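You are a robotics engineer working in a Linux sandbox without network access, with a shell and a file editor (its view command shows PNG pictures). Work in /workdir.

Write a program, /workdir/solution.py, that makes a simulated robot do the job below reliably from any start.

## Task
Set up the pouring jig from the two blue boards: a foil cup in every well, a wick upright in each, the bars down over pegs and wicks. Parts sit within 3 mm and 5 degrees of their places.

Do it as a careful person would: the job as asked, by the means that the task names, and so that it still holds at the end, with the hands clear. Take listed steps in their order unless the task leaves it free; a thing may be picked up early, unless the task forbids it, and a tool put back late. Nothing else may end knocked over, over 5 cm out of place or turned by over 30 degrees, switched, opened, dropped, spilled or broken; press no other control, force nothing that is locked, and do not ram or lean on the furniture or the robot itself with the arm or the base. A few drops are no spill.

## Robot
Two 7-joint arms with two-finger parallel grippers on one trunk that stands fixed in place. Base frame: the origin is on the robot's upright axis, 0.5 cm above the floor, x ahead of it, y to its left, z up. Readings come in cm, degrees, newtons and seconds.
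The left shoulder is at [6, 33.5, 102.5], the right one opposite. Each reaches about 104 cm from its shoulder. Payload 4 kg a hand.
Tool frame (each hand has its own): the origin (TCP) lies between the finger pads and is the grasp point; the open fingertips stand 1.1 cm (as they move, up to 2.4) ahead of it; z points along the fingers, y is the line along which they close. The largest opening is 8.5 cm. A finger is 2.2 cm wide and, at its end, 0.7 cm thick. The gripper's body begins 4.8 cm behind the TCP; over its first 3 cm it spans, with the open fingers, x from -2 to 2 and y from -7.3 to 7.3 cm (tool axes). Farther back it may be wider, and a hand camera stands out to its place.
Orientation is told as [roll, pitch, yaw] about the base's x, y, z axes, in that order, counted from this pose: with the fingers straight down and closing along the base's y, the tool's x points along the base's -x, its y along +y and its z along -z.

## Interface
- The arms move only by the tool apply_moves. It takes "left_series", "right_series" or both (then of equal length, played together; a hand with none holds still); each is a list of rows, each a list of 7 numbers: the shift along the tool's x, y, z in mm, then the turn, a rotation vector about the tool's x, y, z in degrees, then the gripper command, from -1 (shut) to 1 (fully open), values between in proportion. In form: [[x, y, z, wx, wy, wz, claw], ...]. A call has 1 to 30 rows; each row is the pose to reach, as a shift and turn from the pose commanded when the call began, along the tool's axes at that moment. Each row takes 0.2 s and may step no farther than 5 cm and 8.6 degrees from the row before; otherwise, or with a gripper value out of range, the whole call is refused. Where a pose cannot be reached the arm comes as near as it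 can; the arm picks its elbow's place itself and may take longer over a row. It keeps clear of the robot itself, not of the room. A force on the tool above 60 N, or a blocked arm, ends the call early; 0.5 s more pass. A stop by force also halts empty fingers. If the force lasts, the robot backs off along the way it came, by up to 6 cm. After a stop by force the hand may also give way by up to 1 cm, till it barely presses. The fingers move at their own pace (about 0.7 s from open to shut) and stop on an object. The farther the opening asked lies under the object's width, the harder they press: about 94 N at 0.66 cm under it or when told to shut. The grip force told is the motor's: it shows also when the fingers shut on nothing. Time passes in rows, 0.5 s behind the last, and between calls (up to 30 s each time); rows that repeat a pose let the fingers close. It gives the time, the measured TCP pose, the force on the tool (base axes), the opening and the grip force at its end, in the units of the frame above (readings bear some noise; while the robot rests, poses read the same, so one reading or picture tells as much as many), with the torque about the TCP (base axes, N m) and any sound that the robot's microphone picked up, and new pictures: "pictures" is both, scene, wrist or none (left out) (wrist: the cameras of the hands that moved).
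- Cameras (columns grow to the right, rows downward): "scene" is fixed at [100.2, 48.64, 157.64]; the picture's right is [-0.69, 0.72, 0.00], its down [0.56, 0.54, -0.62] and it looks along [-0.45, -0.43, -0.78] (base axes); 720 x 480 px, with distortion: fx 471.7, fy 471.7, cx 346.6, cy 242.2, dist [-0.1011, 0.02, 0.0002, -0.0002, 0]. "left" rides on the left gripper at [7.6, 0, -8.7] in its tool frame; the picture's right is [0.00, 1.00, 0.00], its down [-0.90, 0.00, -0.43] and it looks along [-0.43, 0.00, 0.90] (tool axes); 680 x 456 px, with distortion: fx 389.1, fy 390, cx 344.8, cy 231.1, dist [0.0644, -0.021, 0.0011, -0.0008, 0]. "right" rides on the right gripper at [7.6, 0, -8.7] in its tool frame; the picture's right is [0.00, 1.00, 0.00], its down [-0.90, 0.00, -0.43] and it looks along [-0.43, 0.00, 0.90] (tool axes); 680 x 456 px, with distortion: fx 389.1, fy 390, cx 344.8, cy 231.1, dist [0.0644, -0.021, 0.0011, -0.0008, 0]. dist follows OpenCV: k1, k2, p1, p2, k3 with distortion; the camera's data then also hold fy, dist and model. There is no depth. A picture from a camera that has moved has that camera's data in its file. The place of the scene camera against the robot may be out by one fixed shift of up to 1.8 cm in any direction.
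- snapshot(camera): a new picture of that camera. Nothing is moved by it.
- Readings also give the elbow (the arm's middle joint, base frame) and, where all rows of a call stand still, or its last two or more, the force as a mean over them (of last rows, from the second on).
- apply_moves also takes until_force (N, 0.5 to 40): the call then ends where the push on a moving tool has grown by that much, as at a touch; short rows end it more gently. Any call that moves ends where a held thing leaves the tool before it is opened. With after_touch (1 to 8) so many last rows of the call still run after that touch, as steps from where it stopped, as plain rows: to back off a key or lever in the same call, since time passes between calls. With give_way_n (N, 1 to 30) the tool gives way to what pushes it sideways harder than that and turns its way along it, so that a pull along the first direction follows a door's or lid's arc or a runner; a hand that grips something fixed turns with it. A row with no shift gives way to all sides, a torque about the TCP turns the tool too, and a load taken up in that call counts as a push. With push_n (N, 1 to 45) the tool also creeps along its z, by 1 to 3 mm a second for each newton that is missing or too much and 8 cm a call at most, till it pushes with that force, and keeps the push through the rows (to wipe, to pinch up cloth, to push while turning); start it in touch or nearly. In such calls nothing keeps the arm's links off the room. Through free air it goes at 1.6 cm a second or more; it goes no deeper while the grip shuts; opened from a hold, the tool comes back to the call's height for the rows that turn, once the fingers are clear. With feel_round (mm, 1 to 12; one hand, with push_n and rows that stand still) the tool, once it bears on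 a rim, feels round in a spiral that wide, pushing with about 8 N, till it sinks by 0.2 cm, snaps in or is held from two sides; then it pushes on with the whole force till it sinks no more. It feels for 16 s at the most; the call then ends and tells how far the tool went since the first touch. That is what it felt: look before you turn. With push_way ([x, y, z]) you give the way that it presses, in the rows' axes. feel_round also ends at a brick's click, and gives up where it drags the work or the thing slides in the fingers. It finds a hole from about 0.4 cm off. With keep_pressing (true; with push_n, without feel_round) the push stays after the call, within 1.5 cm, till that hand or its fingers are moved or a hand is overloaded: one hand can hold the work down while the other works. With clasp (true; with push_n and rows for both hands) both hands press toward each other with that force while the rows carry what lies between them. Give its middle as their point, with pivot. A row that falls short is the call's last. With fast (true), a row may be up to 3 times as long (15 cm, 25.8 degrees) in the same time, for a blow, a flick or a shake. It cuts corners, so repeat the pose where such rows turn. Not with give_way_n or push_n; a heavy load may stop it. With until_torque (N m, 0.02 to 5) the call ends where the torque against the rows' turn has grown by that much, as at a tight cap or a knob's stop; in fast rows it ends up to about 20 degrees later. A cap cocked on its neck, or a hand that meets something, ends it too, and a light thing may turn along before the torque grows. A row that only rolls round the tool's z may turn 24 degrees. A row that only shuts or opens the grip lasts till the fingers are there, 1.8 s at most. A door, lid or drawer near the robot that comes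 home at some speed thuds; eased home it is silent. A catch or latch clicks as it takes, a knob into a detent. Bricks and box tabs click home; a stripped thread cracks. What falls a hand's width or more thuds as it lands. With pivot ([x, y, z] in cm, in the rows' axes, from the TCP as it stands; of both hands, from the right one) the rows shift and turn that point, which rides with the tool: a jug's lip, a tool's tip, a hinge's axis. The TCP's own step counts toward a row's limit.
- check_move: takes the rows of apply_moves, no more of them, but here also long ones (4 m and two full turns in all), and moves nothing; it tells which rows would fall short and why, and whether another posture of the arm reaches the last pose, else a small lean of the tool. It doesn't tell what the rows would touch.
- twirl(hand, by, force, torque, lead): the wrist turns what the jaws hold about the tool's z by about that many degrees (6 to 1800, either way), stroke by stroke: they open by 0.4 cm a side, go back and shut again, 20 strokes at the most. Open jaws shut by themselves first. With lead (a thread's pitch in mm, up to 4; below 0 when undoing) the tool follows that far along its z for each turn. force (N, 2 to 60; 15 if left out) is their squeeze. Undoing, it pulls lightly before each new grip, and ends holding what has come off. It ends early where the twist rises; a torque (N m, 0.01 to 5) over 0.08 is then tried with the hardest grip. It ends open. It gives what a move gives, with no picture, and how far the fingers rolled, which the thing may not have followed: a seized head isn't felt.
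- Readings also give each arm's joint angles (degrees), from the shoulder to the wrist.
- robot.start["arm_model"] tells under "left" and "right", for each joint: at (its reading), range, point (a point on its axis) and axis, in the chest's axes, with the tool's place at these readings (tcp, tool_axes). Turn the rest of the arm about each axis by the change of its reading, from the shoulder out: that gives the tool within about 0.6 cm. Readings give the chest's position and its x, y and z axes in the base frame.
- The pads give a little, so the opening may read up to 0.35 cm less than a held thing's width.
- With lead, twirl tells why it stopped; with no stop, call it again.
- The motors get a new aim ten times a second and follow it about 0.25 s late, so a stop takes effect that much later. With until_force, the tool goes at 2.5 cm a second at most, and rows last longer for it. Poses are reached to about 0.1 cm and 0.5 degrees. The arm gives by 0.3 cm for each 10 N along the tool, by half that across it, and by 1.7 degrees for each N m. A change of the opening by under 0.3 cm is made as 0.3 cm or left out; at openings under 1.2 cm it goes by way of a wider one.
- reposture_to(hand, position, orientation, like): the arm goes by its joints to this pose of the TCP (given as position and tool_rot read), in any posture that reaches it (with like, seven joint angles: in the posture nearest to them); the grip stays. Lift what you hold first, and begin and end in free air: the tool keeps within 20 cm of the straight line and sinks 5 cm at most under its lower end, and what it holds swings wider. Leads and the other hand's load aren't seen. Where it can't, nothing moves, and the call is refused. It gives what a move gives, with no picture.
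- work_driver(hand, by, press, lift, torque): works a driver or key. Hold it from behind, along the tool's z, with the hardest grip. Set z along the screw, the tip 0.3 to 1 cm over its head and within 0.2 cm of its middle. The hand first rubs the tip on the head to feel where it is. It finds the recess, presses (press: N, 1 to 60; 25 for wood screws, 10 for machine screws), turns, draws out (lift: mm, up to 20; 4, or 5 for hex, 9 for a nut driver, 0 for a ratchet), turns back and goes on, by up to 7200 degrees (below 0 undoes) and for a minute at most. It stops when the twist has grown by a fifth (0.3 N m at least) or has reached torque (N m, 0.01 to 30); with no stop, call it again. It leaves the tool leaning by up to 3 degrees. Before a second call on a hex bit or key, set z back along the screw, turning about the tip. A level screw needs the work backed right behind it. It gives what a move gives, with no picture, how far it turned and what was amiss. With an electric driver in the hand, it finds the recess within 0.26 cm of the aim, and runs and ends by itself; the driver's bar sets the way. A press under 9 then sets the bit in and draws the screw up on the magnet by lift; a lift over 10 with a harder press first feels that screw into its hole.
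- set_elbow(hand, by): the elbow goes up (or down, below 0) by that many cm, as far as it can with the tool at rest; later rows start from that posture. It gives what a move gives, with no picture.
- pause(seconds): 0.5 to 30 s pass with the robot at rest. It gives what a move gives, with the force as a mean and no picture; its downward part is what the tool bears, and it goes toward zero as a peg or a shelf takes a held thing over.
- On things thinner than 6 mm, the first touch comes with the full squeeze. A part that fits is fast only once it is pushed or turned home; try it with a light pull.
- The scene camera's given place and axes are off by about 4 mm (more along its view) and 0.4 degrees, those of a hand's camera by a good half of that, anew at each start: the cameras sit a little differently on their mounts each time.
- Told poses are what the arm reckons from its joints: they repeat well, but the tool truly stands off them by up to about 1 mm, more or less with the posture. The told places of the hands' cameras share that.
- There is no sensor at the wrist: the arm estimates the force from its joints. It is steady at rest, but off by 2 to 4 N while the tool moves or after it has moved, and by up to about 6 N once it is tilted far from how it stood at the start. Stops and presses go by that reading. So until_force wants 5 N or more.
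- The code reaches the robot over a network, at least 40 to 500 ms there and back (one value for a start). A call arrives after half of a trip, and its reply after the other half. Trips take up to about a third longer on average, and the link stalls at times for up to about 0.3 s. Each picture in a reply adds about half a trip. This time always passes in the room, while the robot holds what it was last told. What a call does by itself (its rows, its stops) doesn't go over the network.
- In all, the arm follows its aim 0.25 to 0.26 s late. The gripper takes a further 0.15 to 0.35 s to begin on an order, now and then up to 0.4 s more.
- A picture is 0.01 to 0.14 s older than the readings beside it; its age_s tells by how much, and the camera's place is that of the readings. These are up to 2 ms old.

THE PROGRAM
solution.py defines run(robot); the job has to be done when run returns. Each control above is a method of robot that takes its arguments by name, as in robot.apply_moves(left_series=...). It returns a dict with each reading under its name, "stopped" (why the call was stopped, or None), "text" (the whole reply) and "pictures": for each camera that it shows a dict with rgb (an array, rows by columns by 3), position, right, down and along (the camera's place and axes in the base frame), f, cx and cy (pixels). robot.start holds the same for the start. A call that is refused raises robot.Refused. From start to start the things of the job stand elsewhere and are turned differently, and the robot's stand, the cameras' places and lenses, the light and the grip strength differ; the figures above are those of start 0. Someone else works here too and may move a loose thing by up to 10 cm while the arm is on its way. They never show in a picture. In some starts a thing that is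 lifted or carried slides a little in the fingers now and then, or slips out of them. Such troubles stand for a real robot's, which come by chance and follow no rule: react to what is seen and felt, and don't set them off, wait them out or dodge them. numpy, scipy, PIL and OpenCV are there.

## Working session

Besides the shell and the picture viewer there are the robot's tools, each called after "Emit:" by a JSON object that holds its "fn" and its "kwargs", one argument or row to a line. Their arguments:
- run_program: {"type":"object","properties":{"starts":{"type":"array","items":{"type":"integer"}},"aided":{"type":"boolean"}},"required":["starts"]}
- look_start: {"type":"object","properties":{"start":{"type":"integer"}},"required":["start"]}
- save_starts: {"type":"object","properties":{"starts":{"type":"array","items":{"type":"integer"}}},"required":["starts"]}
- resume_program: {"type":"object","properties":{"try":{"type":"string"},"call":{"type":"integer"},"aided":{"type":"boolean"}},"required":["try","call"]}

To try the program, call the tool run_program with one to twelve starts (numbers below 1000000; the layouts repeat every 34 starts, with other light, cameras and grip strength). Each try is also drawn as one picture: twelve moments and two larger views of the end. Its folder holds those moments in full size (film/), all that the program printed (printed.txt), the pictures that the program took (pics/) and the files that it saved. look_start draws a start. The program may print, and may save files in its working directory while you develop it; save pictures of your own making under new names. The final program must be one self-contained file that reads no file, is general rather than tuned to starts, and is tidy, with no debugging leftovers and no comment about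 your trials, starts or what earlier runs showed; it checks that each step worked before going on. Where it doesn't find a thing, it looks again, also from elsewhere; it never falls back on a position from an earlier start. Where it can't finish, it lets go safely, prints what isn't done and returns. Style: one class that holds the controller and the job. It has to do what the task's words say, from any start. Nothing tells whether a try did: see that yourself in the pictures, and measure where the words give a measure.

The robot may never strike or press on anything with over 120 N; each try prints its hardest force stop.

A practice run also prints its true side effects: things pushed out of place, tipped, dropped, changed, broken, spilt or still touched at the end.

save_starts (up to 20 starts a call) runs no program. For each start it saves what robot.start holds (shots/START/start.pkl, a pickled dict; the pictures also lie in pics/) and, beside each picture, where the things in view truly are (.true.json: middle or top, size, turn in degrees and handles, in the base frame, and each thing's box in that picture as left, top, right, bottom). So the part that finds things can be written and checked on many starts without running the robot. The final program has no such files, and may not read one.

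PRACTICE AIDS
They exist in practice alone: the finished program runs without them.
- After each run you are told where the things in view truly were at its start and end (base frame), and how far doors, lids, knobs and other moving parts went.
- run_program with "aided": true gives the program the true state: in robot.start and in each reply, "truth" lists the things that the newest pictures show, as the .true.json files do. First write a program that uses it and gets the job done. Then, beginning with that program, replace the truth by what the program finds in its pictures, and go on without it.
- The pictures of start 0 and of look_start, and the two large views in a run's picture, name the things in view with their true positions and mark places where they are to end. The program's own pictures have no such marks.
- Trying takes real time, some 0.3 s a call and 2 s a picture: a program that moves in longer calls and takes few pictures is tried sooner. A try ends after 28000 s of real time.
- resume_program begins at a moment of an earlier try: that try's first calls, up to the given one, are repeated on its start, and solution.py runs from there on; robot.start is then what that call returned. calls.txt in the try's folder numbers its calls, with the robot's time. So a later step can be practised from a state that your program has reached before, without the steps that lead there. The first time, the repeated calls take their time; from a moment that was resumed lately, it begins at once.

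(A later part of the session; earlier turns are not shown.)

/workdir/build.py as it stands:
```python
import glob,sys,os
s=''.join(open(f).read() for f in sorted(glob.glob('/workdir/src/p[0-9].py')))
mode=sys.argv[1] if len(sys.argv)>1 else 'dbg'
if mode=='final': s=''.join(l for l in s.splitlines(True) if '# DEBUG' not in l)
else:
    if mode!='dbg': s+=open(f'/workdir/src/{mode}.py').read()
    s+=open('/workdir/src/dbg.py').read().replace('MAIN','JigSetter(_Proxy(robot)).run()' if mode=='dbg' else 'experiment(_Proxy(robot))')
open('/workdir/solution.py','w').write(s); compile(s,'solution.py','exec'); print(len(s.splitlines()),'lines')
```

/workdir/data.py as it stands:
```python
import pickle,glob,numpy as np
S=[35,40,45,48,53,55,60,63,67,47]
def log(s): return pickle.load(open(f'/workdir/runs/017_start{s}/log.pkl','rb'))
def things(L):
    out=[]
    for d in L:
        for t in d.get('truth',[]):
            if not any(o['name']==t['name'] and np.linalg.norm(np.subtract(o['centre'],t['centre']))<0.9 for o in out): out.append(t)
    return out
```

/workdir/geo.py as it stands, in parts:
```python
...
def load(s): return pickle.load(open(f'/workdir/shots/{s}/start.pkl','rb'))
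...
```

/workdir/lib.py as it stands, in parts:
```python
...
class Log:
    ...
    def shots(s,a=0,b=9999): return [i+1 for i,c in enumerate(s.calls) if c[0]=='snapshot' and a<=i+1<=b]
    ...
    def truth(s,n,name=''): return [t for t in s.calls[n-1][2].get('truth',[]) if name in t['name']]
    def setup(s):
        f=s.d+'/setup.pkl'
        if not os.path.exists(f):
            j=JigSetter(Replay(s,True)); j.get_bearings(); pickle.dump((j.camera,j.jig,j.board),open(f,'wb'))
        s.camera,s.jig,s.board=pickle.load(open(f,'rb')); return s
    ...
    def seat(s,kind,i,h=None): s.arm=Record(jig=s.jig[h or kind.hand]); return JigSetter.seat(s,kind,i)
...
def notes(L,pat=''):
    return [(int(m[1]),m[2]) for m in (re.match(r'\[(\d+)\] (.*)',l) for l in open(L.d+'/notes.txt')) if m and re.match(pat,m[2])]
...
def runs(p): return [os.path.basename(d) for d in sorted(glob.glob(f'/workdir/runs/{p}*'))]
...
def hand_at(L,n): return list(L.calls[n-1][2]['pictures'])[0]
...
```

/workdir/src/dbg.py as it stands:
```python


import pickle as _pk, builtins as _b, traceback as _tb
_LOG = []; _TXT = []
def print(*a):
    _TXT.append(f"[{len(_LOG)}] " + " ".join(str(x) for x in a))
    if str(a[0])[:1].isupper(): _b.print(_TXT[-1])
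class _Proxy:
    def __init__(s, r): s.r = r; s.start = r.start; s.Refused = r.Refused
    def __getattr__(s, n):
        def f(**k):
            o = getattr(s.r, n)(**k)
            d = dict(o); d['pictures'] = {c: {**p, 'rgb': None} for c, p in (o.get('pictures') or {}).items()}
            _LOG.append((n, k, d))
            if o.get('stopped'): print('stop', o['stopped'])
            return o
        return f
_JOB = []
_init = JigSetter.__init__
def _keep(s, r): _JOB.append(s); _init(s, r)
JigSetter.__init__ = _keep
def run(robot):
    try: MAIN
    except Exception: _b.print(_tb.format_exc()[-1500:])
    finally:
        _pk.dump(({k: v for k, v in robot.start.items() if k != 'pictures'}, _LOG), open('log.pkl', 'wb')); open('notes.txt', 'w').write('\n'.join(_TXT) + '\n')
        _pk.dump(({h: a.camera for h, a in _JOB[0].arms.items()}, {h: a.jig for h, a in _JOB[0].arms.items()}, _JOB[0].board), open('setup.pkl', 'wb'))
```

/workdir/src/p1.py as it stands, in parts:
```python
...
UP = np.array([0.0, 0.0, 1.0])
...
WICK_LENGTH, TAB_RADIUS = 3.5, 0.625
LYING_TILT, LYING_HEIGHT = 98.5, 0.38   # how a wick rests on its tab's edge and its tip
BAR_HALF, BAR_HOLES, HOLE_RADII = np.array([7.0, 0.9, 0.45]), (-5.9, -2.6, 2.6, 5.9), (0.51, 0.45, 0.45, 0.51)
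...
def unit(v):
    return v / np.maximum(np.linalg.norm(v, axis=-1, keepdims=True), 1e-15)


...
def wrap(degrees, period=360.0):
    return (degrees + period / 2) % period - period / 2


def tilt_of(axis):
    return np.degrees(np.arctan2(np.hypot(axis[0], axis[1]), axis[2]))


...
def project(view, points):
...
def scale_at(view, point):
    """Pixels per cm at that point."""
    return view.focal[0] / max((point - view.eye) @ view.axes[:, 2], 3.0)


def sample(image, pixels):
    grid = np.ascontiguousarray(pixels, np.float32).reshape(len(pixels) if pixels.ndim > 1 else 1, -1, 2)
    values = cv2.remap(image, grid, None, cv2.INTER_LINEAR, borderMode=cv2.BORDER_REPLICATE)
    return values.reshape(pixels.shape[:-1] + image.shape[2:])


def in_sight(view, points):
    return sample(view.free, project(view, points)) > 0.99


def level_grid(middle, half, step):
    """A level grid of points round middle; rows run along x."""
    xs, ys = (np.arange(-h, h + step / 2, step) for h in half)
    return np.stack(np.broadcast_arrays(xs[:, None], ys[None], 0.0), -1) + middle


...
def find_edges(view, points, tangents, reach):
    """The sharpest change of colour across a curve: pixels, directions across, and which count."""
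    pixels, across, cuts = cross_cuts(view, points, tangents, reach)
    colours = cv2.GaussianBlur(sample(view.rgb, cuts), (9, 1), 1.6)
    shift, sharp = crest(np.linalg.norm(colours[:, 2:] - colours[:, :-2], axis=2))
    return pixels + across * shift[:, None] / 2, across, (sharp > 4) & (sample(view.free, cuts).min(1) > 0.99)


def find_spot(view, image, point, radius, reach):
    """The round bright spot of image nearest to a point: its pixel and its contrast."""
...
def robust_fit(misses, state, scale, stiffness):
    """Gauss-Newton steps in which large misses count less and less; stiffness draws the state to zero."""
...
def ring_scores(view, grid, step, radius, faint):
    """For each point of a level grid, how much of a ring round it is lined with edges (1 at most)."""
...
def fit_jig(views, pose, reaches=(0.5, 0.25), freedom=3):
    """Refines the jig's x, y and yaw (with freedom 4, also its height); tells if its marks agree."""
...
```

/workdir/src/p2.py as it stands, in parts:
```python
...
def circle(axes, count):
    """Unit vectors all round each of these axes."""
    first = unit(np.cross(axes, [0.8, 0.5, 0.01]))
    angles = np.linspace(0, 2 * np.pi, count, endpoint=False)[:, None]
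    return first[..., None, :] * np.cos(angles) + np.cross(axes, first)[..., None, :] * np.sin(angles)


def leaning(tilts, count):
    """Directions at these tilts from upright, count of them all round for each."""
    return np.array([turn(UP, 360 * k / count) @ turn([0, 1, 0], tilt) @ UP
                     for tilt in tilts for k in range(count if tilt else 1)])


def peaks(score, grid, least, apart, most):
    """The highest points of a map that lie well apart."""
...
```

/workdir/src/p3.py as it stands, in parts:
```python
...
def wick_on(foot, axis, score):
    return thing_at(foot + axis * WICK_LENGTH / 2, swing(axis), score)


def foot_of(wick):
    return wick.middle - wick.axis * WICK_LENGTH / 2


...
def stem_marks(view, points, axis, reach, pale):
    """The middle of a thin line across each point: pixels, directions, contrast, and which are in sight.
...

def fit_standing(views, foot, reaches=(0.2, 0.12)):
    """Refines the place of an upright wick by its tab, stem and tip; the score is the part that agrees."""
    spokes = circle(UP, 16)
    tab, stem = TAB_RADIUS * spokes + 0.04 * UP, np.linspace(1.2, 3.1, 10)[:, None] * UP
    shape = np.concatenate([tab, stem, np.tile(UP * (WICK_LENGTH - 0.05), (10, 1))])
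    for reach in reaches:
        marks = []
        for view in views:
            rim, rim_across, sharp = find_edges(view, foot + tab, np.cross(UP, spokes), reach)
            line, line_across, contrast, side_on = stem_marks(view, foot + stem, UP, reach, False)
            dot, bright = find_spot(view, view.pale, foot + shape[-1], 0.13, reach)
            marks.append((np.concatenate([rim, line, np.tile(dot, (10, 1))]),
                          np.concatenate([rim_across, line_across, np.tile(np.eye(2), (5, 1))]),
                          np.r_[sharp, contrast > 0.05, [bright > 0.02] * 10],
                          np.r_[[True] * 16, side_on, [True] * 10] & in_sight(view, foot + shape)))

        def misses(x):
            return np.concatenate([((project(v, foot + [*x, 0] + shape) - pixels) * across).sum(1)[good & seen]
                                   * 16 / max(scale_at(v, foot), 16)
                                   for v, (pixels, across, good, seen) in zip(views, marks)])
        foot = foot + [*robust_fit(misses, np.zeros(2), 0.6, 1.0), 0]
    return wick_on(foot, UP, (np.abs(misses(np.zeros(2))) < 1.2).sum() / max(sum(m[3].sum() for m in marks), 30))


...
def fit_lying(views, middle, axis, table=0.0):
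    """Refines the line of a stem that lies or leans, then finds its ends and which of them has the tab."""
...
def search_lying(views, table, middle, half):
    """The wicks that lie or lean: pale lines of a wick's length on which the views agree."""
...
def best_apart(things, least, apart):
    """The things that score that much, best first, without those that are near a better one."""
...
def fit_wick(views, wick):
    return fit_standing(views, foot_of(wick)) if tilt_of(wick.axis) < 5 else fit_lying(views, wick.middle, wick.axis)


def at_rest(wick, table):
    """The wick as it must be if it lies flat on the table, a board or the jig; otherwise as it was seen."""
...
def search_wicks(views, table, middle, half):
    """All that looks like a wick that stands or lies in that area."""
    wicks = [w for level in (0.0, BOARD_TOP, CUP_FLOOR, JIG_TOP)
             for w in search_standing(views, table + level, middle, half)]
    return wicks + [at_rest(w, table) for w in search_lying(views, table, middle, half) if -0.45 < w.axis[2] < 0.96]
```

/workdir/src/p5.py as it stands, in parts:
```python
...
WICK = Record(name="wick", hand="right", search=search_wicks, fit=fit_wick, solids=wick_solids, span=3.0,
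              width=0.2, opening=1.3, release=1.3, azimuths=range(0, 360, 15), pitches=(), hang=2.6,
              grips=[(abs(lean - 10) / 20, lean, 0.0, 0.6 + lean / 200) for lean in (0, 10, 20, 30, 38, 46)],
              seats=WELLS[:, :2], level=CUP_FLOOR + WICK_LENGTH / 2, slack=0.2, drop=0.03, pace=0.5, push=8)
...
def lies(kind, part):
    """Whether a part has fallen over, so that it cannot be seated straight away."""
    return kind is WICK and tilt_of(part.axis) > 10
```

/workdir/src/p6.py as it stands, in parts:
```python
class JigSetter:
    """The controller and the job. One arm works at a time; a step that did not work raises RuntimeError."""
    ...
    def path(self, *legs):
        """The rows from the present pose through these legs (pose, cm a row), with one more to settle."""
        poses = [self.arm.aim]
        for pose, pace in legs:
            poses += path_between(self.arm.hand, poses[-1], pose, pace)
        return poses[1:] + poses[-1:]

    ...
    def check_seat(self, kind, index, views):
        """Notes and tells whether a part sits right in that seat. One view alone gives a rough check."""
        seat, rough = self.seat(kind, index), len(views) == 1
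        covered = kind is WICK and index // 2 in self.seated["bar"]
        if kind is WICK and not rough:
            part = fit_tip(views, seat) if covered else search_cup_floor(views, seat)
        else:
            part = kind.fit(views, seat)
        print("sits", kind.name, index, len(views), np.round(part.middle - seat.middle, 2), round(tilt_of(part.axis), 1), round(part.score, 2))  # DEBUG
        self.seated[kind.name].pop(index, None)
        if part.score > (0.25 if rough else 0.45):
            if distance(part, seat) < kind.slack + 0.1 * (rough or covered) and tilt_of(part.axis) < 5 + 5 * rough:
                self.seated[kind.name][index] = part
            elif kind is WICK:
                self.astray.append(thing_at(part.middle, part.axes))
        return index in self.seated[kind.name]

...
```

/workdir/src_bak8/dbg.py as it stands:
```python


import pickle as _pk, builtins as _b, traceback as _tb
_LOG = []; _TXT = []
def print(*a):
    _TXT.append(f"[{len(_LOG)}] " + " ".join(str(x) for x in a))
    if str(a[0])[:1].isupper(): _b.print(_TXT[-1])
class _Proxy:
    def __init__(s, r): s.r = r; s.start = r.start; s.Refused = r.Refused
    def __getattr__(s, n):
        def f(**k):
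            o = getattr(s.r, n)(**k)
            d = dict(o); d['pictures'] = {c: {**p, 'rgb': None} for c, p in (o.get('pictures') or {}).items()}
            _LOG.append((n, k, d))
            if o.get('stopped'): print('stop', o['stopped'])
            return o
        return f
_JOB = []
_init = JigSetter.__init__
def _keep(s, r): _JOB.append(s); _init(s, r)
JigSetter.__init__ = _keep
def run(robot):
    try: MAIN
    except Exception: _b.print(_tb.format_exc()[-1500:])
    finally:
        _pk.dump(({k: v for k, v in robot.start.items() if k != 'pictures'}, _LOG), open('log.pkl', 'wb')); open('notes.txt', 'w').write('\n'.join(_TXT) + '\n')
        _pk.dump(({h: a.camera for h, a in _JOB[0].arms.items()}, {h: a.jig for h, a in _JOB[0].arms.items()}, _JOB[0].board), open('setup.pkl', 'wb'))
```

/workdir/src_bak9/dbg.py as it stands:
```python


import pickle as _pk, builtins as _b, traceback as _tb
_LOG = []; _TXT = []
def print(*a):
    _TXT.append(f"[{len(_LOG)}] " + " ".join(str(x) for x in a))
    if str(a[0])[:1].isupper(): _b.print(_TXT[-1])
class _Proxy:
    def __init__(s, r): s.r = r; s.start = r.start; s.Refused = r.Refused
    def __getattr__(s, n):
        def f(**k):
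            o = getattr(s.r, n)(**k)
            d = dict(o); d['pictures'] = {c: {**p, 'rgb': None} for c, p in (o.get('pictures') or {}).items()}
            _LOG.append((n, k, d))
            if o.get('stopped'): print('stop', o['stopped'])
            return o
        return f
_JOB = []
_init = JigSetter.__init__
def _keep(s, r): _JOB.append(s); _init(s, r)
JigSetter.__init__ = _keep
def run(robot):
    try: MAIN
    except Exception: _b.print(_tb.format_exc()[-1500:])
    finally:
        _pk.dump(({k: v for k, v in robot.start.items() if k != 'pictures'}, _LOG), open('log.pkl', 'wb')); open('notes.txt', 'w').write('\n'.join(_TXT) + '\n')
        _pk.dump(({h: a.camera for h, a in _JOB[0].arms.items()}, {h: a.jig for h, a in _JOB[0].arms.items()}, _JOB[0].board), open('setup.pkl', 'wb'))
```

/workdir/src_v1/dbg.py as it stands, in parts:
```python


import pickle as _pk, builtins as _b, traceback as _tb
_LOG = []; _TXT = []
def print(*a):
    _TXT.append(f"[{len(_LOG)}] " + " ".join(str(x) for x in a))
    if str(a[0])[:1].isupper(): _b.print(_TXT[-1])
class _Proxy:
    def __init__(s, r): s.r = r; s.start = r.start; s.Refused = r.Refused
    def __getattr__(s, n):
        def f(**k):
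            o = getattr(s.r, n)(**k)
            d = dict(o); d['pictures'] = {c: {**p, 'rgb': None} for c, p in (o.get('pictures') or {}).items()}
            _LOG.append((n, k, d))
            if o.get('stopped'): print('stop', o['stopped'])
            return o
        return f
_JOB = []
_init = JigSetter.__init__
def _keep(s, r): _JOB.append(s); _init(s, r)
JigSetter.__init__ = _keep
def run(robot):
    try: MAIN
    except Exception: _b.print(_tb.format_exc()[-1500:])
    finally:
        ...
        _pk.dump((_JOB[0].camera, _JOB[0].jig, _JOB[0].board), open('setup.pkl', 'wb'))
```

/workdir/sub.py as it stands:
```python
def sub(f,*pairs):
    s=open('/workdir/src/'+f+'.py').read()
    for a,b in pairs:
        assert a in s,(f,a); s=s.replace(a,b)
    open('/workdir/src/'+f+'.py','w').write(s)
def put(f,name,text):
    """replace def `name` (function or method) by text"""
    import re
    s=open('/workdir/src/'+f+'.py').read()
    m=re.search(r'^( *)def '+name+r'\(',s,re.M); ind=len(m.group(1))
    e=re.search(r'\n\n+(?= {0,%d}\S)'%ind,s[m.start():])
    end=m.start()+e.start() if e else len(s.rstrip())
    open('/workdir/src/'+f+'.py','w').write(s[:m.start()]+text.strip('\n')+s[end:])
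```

View /workdir/v.png

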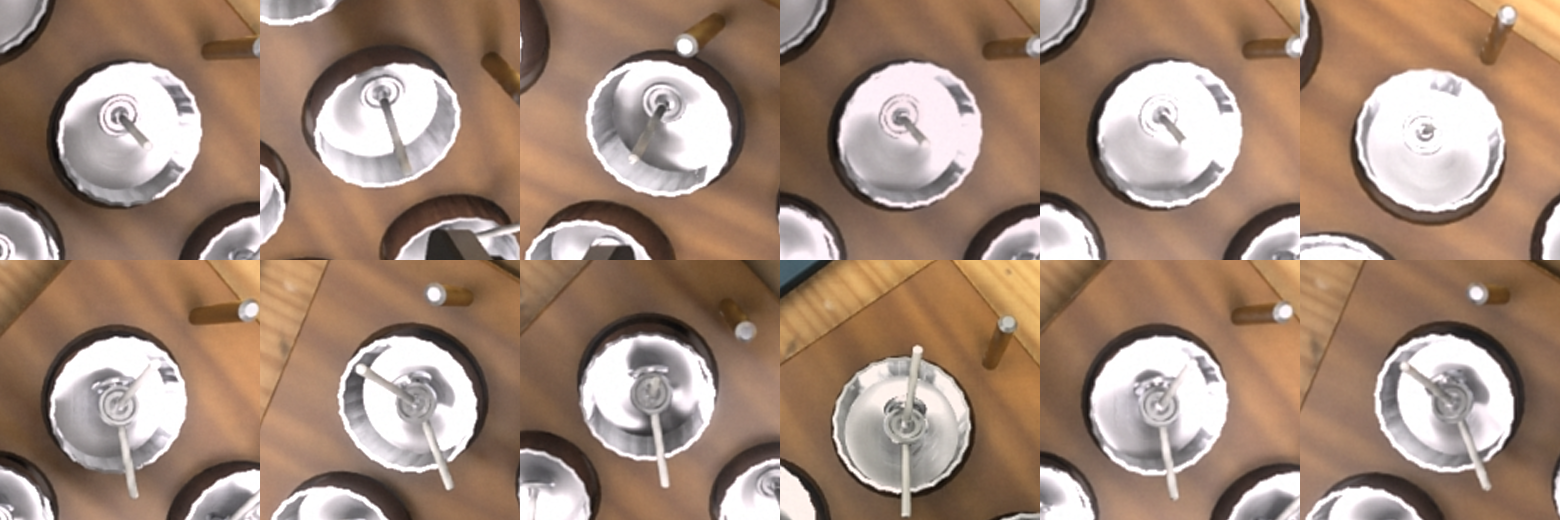

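```bash
cd /workdir && python3 - <<'E'
from sub import *
put('p3','fit_standing','''
def fit_standing(views, foot, axis=UP):
    """Refines the place of a standing wick by its tab, stem and tip; the score is the part that agrees."""
    spokes = circle(axis, 16)
    tab, stem = TAB_RADIUS * spokes + 0.04 * axis, np.linspace(1.2, 3.1, 10)[:, None] * axis
    shape = np.concatenate([tab, stem, np.tile(axis * (WICK_LENGTH - 0.05), (10, 1))])
    for reach in (0.2, 0.12):
        marks = []
        for view in views:
            rim, rim_across, sharp = find_edges(view, foot + tab, np.cross(axis, spokes), reach)
            line, line_across, contrast, side_on = stem_marks(view, foot + stem, axis, reach, False)
            dot, bright = find_spot(view, view.pale, foot + shape[-1], 0.13, reach)
            marks.append((np.concatenate([rim, line, np.tile(dot, (10, 1))]),
                          np.concatenate([rim_across, line_across, np.tile(np.eye(2), (5, 1))]),
                          np.r_[sharp, contrast > 0.05, [bright > 0.02] * 10],
                          np.r_[[True] * 16, side_on, [True] * 10] & in_sight(view, foot + shape)))

        def misses(x):
            return np.concatenate([((project(v, foot + [*x, 0] + shape) - pixels) * across).sum(1)[good & seen]
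                                   * 16 / max(scale_at(v, foot), 16)
                                   for v, (pixels, across, good, seen) in zip(views, marks)])
        foot = foot + [*robust_fit(misses, np.zeros(2), 0.6, 1.0), 0]
    return wick_on(foot, axis, (np.abs(misses(np.zeros(2))) < 1.2).sum() / max(sum(m[3].sum() for m in marks), 30))
''')
put('p3','search_cup_floor','''
def fit_askew(views, foot):
    """A wick on the edge of its tab, leaning the way in which a stem most clearly rises from that foot."""
    axes, scores = leaning(range(3, ASKEW_TILT), 90), 0.0
    stem = foot + axes[:, None] * np.linspace(1.0, 3.4, 13)[:, None]
    for view in views:
        aside = 0.22 * unit(np.cross(axes[:, None], foot - view.eye))
        one, line, other = (sample(view.pale, project(view, stem + k * aside)) for k in (-1, 0, 1))
        scores += (np.clip(np.abs(2 * line - one - other) - np.abs(one - other), 0, 0.5) * in_sight(view, stem)).sum(1)
    axis = axes[scores.argmax()]
    return fit_standing(views, foot + TAB_RADIUS * np.hypot(*axis[:2]) * UP, axis)


def search_cup_floor(views, seat):
    """What looks most like a wick that stands, upright or askew, anywhere in the cup round that seat."""
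    step, foot = 0.05, foot_of(seat)
    grid = level_grid(foot, (2.0, 2.0), step)
    tabs = sum(ring_scores(v, grid, step, TAB_RADIUS, 0.03) for v in views)
    tabs *= np.linalg.norm(grid - foot, axis=2) < 1.25
    wicks = [fit(views, spot) for spot in [foot] + peaks(tabs, grid, 0.0, 0.25, 3) for fit in (fit_standing, fit_askew)]
    globals()["LAST"] = wicks  # DEBUG
    return max(wicks, key=lambda wick: wick.score - 0.1 * (tilt_of(wick.axis) > 1))
''')
sub('p3',('''    return fit_standing(views, foot_of(wick)) if tilt_of(wick.axis) < 5 else fit_lying(views, wick.middle, wick.axis)
''','''    if tilt_of(wick.axis) > ASKEW_TILT:
        return fit_lying(views, wick.middle, wick.axis)
    return fit_standing(views, foot_of(wick), wick.axis)
'''),
('''    return wicks + [at_rest(w, table) for w in search_lying(views, table, middle, half) if -0.45 < w.axis[2] < 0.96]''',
'''    return wicks + [at_rest(w, table) for w in search_lying(views, table, middle, half)
                    if ASKEW_TILT < tilt_of(w.axis) < 117]'''))
sub('p5',('tilt_of(part.axis) > 10','tilt_of(part.axis) > ASKEW_TILT'))
sub('p1',("LYING_TILT, LYING_HEIGHT = 98.5","ASKEW_TILT = 21                         # a wick that leans more than this has fallen over\nLYING_TILT, LYING_HEIGHT = 98.5"))
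E
cat > t69.py <<'E'
from lib import *
import sys, multiprocessing as mp
cv2.setNumThreads(1)
def one(r):
    import lib
    L=Log(r).setup(); out=[]
    N=sorted({n for n,t in notes(L,r'sits wick 0 5')})
    for n in N:
        ns=L.shots(0,n)[-5:]; V=[L.view(k) for k in ns]; h=hand_at(L,n)
        T={tuple(t['centre']):t for k in ns for t in L.truth(k)}
        J=[t for t in T.values() if 'jig' in t['name']]
        if not J: continue
        pose=L.jig[h].copy(); pose[:2]=J[-1]['centre'][:2]; pose[3]+=wrap(J[-1]['yaw']-pose[3],180)
        pose,ok=fit_jig(V,pose)
        if not ok: continue
        L.arm=Record(jig=pose)
        for i in range(8):
            s=JigSetter.seat(L,WICK,i)
            if any('bar' in t['name'] and np.hypot(*(s.middle-t['centre'])[:2])<3.5 for t in T.values()): continue
            W=[t for t in T.values() if 'wick' in t['name'] and 'bar' not in t['name'] and np.hypot(*(s.middle-t['centre'])[:2])<2]
            cup=any('cup' in t['name'] and np.hypot(*(s.middle-t['centre'])[:2])<1 for t in T.values())
            t0=time.time(); w=search_cup_floor(V,s); A=lib.LAST
            u=max(A[::2],key=lambda w:w.score); a=max(A[1::2],key=lambda w:w.score)
            out.append((r,n,i,cup,W[0].get('tilt',0) if W else -1,u.score,a.score,tilt_of(a.axis),np.hypot(*(w.middle-W[0]['centre'])[:2]) if W else 0,time.time()-t0))
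    return out
if __name__=='__main__':
    R=[r for p in sys.argv[1:] for r in runs(p) if os.path.exists(f'runs/{r}/setup.pkl')]
    O=sum(mp.Pool(4).map(one,R),[]); pickle.dump(O,open('t69.pkl','wb'))
    A=np.array([o[3:] for o in O],float)
    q=lambda x:np.percentile(x,[0,1,10,50,90,99,100])
    for name,m in (('no cup',(A[:,1]<0)&(A[:,0]==0)),('empty',(A[:,1]<0)&(A[:,0]==1)),('upright',(A[:,1]>=0)&(A[:,1]<3)),('toppled',A[:,1]>25)):
        if m.any(): print(name,m.sum(),'up',q(A[m,2]),'askew',q(A[m,3]),'diff',q(A[m,3]-A[m,2]),'tilt',q(A[m,4]))
    for o in O:
        if 3<=o[4]<=25: print(o[:5],np.array(o[5:]))
E
nproc; time python3 t69.py 050 028_start188 041
```

```text
2
no cup 110 up [0.15 0.16 0.19 0.23 0.29 0.37 0.38] askew [0.17 0.18 0.2  0.24 0.29 0.35 0.37] diff [-0.14 -0.12 -0.05  0.    0.07  0.15  0.16] tilt [ 3.    4.09  7.   16.   20.   20.   20.  ]
empty 405 up [0.17 0.18 0.21 0.27 0.62 0.77 0.79] askew [0.19 0.21 0.23 0.29 0.56 0.67 0.74] diff [-0.23 -0.19 -0.08  0.01  0.07  0.16  0.16] tilt [ 3.  3.  3. 16. 20. 20. 20.]
upright 434 up [0.46 0.49 0.54 0.65 0.75 0.8  0.82] askew [0.31 0.42 0.5  0.56 0.64 0.71 0.74] diff [-0.27 -0.24 -0.16 -0.08 -0.    0.05  0.11] tilt [ 3.   3.   3.   3.  12.7 20.  20. ]
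toppled 38 up [0.26 0.27 0.33 0.61 0.66 0.7  0.71] askew [0.26 0.28 0.34 0.48 0.55 0.58 0.58] diff [-0.29 -0.28 -0.22 -0.1   0.03  0.1   0.13] tilt [ 3.    3.    3.    3.   12.   18.89 20.  ]
('050_start282', 52, 7, True, 7) [0.44 0.66 8.   0.03 0.69]
('050_start282', 64, 7, True, 7) [0.49 0.58 7.   0.2  0.67]
('050_start282', 94, 7, True, 7) [0.36 0.49 7.   0.15 0.69]
('050_start282', 150, 7, True, 7) [0.41 0.62 6.   0.08 0.68]
('050_start282', 253, 7, True, 8) [0.49 0.62 7.   0.05 0.73]
('050_start282', 283, 7, True, 8) [0.41 0.56 7.   0.08 0.64]
('050_start282', 354, 7, True, 9) [ 0.38  0.56 10.    0.07  0.69]
('050_start282', 420, 7, True, 10) [0.38 0.65 9.   0.08 0.71]
('050_start282', 486, 7, True, 12) [ 0.37  0.61 11.    0.09  0.74]
('028_start188', 211, 3, True, 8) [0.49 0.66 8.   0.11 0.71]
('028_start188', 348, 3, True, 8) [0.39 0.6  9.   0.12 0.68]
('028_start188', 461, 1, True, 23) [ 0.3   0.41 12.    0.06  0.68]
('028_start188', 472, 1, True, 23) [0.36 0.47 8.   0.11 0.71]
real	3m11.833s
user	6m14.323s
sys	0m1.499s
```

```bash
cd /workdir && python3 - <<'E'
from lib import *
O=pickle.load(open('t69.pkl','rb'))
print('toppled'); 
import collections
print(collections.Counter((o[0],o[2],o[4],round(o[5],1)) for o in O if o[4]>25))
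print('upright')
for o in O:
    if o[4]<3 and o[6]>0.42 and o[6]-o[5]>0.035: print(o[:5],np.array(o[5:]))
E
```

```text
toppled
Counter({('028_start188', 1, 70, np.float64(0.6)): 21, ('028_start188', 1, 70, np.float64(0.7)): 5, ('028_start188', 0, 66, np.float64(0.3)): 2, ('028_start188', 3, 59, np.float64(0.4)): 2, ('050_start282', 7, 66, np.float64(0.3)): 1, ('028_start188', 2, 60, np.float64(0.3)): 1, ('028_start188', 5, 58, np.float64(0.4)): 1, ('028_start188', 0, 65, np.float64(0.3)): 1, ('028_start188', 0, 65, np.float64(0.5)): 1, ('028_start188', 0, 61, np.float64(0.3)): 1, ('028_start188', 0, 61, np.float64(0.4)): 1, ('028_start188', 0, 62, np.float64(0.6)): 1})
upright
('050_start282', 823, 5, True, 0) [ 0.5   0.56 15.    0.08  0.72]
('028_start188', 211, 1, True, -1) [ 0.36  0.43 12.    0.    0.69]
('028_start188', 861, 2, True, 0) [0.54 0.59 3.   0.09 0.75]
('028_start188', 1324, 0, True, 0) [0.58 0.62 3.   0.08 0.76]
('028_start188', 1324, 6, True, -1) [ 0.27  0.43 15.    0.    0.71]
('028_start188', 1386, 4, True, -1) [0.59 0.63 3.   0.   0.71]
('028_start188', 1437, 4, True, -1) [0.62 0.67 3.   0.   0.75]
('028_start188', 1437, 5, True, 0) [0.65 0.69 3.   0.01 0.78]
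('041_start240', 350, 6, True, -1) [ 0.3   0.43 19.    0.    0.71]
('041_start240', 694, 2, True, 0) [0.53 0.57 3.   0.11 0.68]
('041_start240', 694, 6, True, 0) [ 0.5   0.61 19.    0.53  0.71]
('041_start250', 712, 4, True, 0) [0.51 0.59 3.   0.17 0.68]
('041_start252', 536, 3, True, 0) [0.52 0.57 3.   0.12 0.79]
('041_start253', 660, 4, True, 0) [ 0.46  0.5  13.    0.05  0.74]
('041_start253', 660, 5, True, 0) [ 0.51  0.55 17.    0.03  0.74]
('041_start253', 660, 6, True, 0) [ 0.48  0.58 20.    0.02  0.77]
('041_start257', 281, 4, True, -1) [ 0.26  0.42 19.    0.    0.77]
('041_start258', 682, 3, True, 0) [ 0.51  0.57 19.    0.09  0.74]
('041_start258', 682, 4, True, 0) [ 0.49  0.53 10.    0.09  0.71]
('041_start259', 470, 6, True, -1) [ 0.3   0.43 20.    0.    0.57]
('041_start259', 820, 2, True, 0) [0.51 0.55 3.   0.03 0.59]
```

```bash
cd /workdir && python3 - <<'E'
from sub import *
put('p3','search_cup_floor','''
def search_cup_floor(views, seat):
    """What looks most like a wick that stands, upright or askew, anywhere in the cup round that seat."""
    step, foot = 0.05, foot_of(seat)
    grid = level_grid(foot, (2.0, 2.0), step)
    tabs = sum(ring_scores(v, grid, step, TAB_RADIUS, 0.03) for v in views)
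    spots = [foot] + peaks(tabs * (np.linalg.norm(grid - foot, axis=2) < 1.25), grid, 0.0, 0.25, 3)
    upright = max((fit_standing(views, spot) for spot in spots), key=lambda wick: wick.score)
    askew = [fit_askew(views, spot) for spot in spots if upright.score < 0.56]
    return (best_apart(askew, max(upright.score + 0.08, 0.48), 0.0) + [upright])[0]
''')
sub('p3',('leaning(range(3, ASKEW_TILT), 90)','leaning(np.arange(5.5, ASKEW_TILT), 90)'))
E
python3 build.py
```

```text
1752 lines
```

Emit:
{"fn": "resume_program", "kwargs": {
  "try": "049_start282",
  "call": 656,
  "aided": true
}}

```text
start 282: the program ran to its end; ended at 1909 s after 277 calls; force stops 0; side effects: none; picture: runs/051_start282/film.png
truly, at the start (base frame, cm): pouring jig middle [72.9, 15.9, 79.4], turned -89.0 degrees; pleated foil cup middle [61.3, 51.6, 78.3], turned -128.0 degrees; pleated foil cup middle [68.8, 33.7, 78.3], turned -116.0 degrees; pleated foil cup middle [61.3, 32.4, 78.0], turned 19.0 degrees; pleated foil cup middle [68.8, 52.5, 78.3], turned 72.0 degrees; pleated foil cup middle [71.1, 43.0, 78.3], turned 7.0 degrees; pleated foil cup middle [77.9, 33.8, 78.3], turned 130.0 degrees; pleated foil cup middle [77.3, 47.0, 78.3], turned 53.0 degrees; pleated foil cup middle [77.9, 40.2, 78.3], turned 76.0 degrees; long straight wick middle [67.3, -2.6, 79.2], turned 36.0 degrees; long straight wick middle [70.2, -10.6, 79.2], turned -34.0 degrees; long straight wick middle [62.1, -7.0, 78.4], turned 108.0 degrees; long straight wick middle [70.6, -1.0, 79.2], turned -168.0 degrees; long straight wick middle [61.9, -11.8, 78.4], turned 14.0 degrees; long straight wick middle [65.8, 0.3, 78.4], turned -57.0 degrees; long straight wick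 middle [74.7, -2.2, 79.2], turned -158.0 degrees
truly, at the end (base frame, cm): pouring jig middle [72.9, 15.9, 79.4], turned -89.0 degrees; pleated foil cup middle [75.8, 7.3, 78.9], turned 164.0 degrees; pleated foil cup middle [75.5, 18.8, 78.9], turned -124.0 degrees; pleated foil cup middle [70.3, 24.6, 78.9], turned -25.0 degrees; pleated foil cup middle [70.3, 18.8, 78.9], turned 33.0 degrees; pleated foil cup middle [70.4, 7.2, 78.9], turned -11.0 degrees; pleated foil cup middle [70.4, 13.0, 78.9], turned 112.0 degrees; pleated foil cup middle [75.6, 13.1, 78.9], turned 15.0 degrees; pleated foil cup middle [75.4, 24.7, 78.9], turned 49.0 degrees; long straight wick middle [70.4, 12.9, 80.0], turned 39.0 degrees; long straight wick middle [70.2, 24.6, 80.0], turned 40.0 degrees; long straight wick middle [75.8, 7.3, 80.0], turned 53.0 degrees; long straight wick middle [70.5, 7.2, 80.0], turned 143.0 degrees; long straight wick middle [75.5, 18.8, 80.0], turned 75.0 degrees; long straight wick middle [70.2, 18.8, 80.0], turned -25.0 degrees; long straight wick middle [75.6, 13.1, 80.0], turned -138.0 degrees
```

```bash
cd /workdir && python3 - <<'E'
from lib import *
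L=Log('051_start282').setup()
for n,t in notes(L):
    if 40<n<200 and not t.startswith(('sits cup','sits bar','held','stop')) and not re.match(r'sits wick [0-5]',t): print(n,t[:200])
E
cat t55.py; python3 t55.py 051
```

```text
52 sits wick 6 5 [-0.47 -0.98  0.  ] 0.0 0.25
52 sits wick 7 5 [-0.11 -0.01  0.07] 8.5 0.57
64 sits wick 6 5 [-1.15 -0.02  0.  ] 0.0 0.26
64 sits wick 7 5 [-0.09 -0.01  0.07] 8.5 0.64
76 survey wick [([75.6, 7.2, 80.1], 9, 1.0), ([71.4, -4.7, 77.9], 98, 0.92)]
84 approach wick [75.56  7.23 80.13] 0.68 [-0.01 -0.04  0.  ] 0.6 22
90 slid [75.62  7.23 85.51] 0.4 1.0
93 put wick [ 0.08  0.04 -0.02] [-0.1, -1.1, 0.6]
97 sits wick 7 1 [0.13 0.05 0.  ] 0.0 0.73
103 righting 11.2 1.3 2.1 [(12, 20), (12, -102)]
105 approach wick [71.37 -4.7  77.91] 0.98 [-0.05 -0.05  0.01] 1.03 12
113 put wick [ 0.06  0.03 -0.08] [-0.4, -1.2, 0.9]
121 righting 4.6 1.3 0.0 [(56, 85), (22, -95)]
123 approach wick [67.87 -3.85 77.91] 1.0 [ 0.07 -0.16 -0.03] 0.97 56
132 put wick [ 0.03  0.03 -0.11] [-1.1, -0.4, 1.1]
143 approach wick [68.15 -3.77 79.28] 0.96 [ 0.02 -0.01  0.  ] 0.86 10
149 slid [70.49  7.17 85.26] 0.2 1.0
152 put wick [0.09 0.04 0.  ] [-0.4, -2.0, 1.7]
156 sits wick 6 1 [-0.03  0.08  0.  ] 0.0 0.39
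166 sits wick 6 5 [0.02 0.08 0.  ] 0.0 0.72
166 sits wick 7 5 [0.16 0.09 0.  ] 0.0 0.65
178 survey bar [([72.0, -14.0, 78.8], 0, 0.95), ([72.1, -20.8, 78.8], 0, 0.95), ([72.0, -17.4, 78.8], 0, 0.93), ([72.1, -24.2, 78.8], 0, 0.9)]
186 approach bar [ 71.94 -14.    78.77] 0.93 [ 0.01  0.02 -0.04] 0.95 38
192 slid [72.68 24.61 84.02] 0.2 0.8
195 put bar [ 0.03  0.01 -0.1 ] [-0.7, -0.7, -0.3]
# end precision by the truth of the last pictures
from lib import *
import sys
for r in [r for p in sys.argv[1:] for r in runs(p)]:
    L=Log(r).setup(); T={}
    for n in L.shots()[-6:]:
        for t in L.truth(n): T[t['name'],tuple(t.get('centre',()))]=t
    J=[t for (k,_),t in T.items() if k=='pouring jig'][-1]; h=hand_at(L,L.shots()[-1]); jig=np.r_[J['centre'][:2],J['foot_top_z'][0],L.jig[h][3]]; o=[]
    for kind,name in ((CUP,'pleated foil cup'),(WICK,'long straight wick'),(BAR,'wooden wick bar')):
        P=[t for (k,_),t in T.items() if k==name]; e=[]
        for s in kind.seats[:8*bool(P)]:
            q=placed(jig,[*s,kind.level]); t=min(P,key=lambda t:np.linalg.norm(t['centre']-q)); e.append((np.linalg.norm((t['centre']-q)[:2]),abs(t['centre'][2]-q[2]),t['tilt']))
        e=np.array(e or [[0,0,0]]); e=e[e[:,0]<2.5]; o.append(f'{kind.name}({len(e)}) {e.max(0)}')
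    print(r,*o)
051_start282 cup(8) [0.16 0.   0.  ] wick(7) [0.15 0.03 0.  ] bar(1) [0 0 0]
```

```bash
cd /workdir && python3 build.py final && cp solution.py final_v3.py && grep -n "DEBUG\|LAST" solution.py; awk 'length>120' solution.py | head; python3 -m pyflakes solution.py 2>&1 | head
```

```text
1716 lines
python3.13: No module named pyflakes
```

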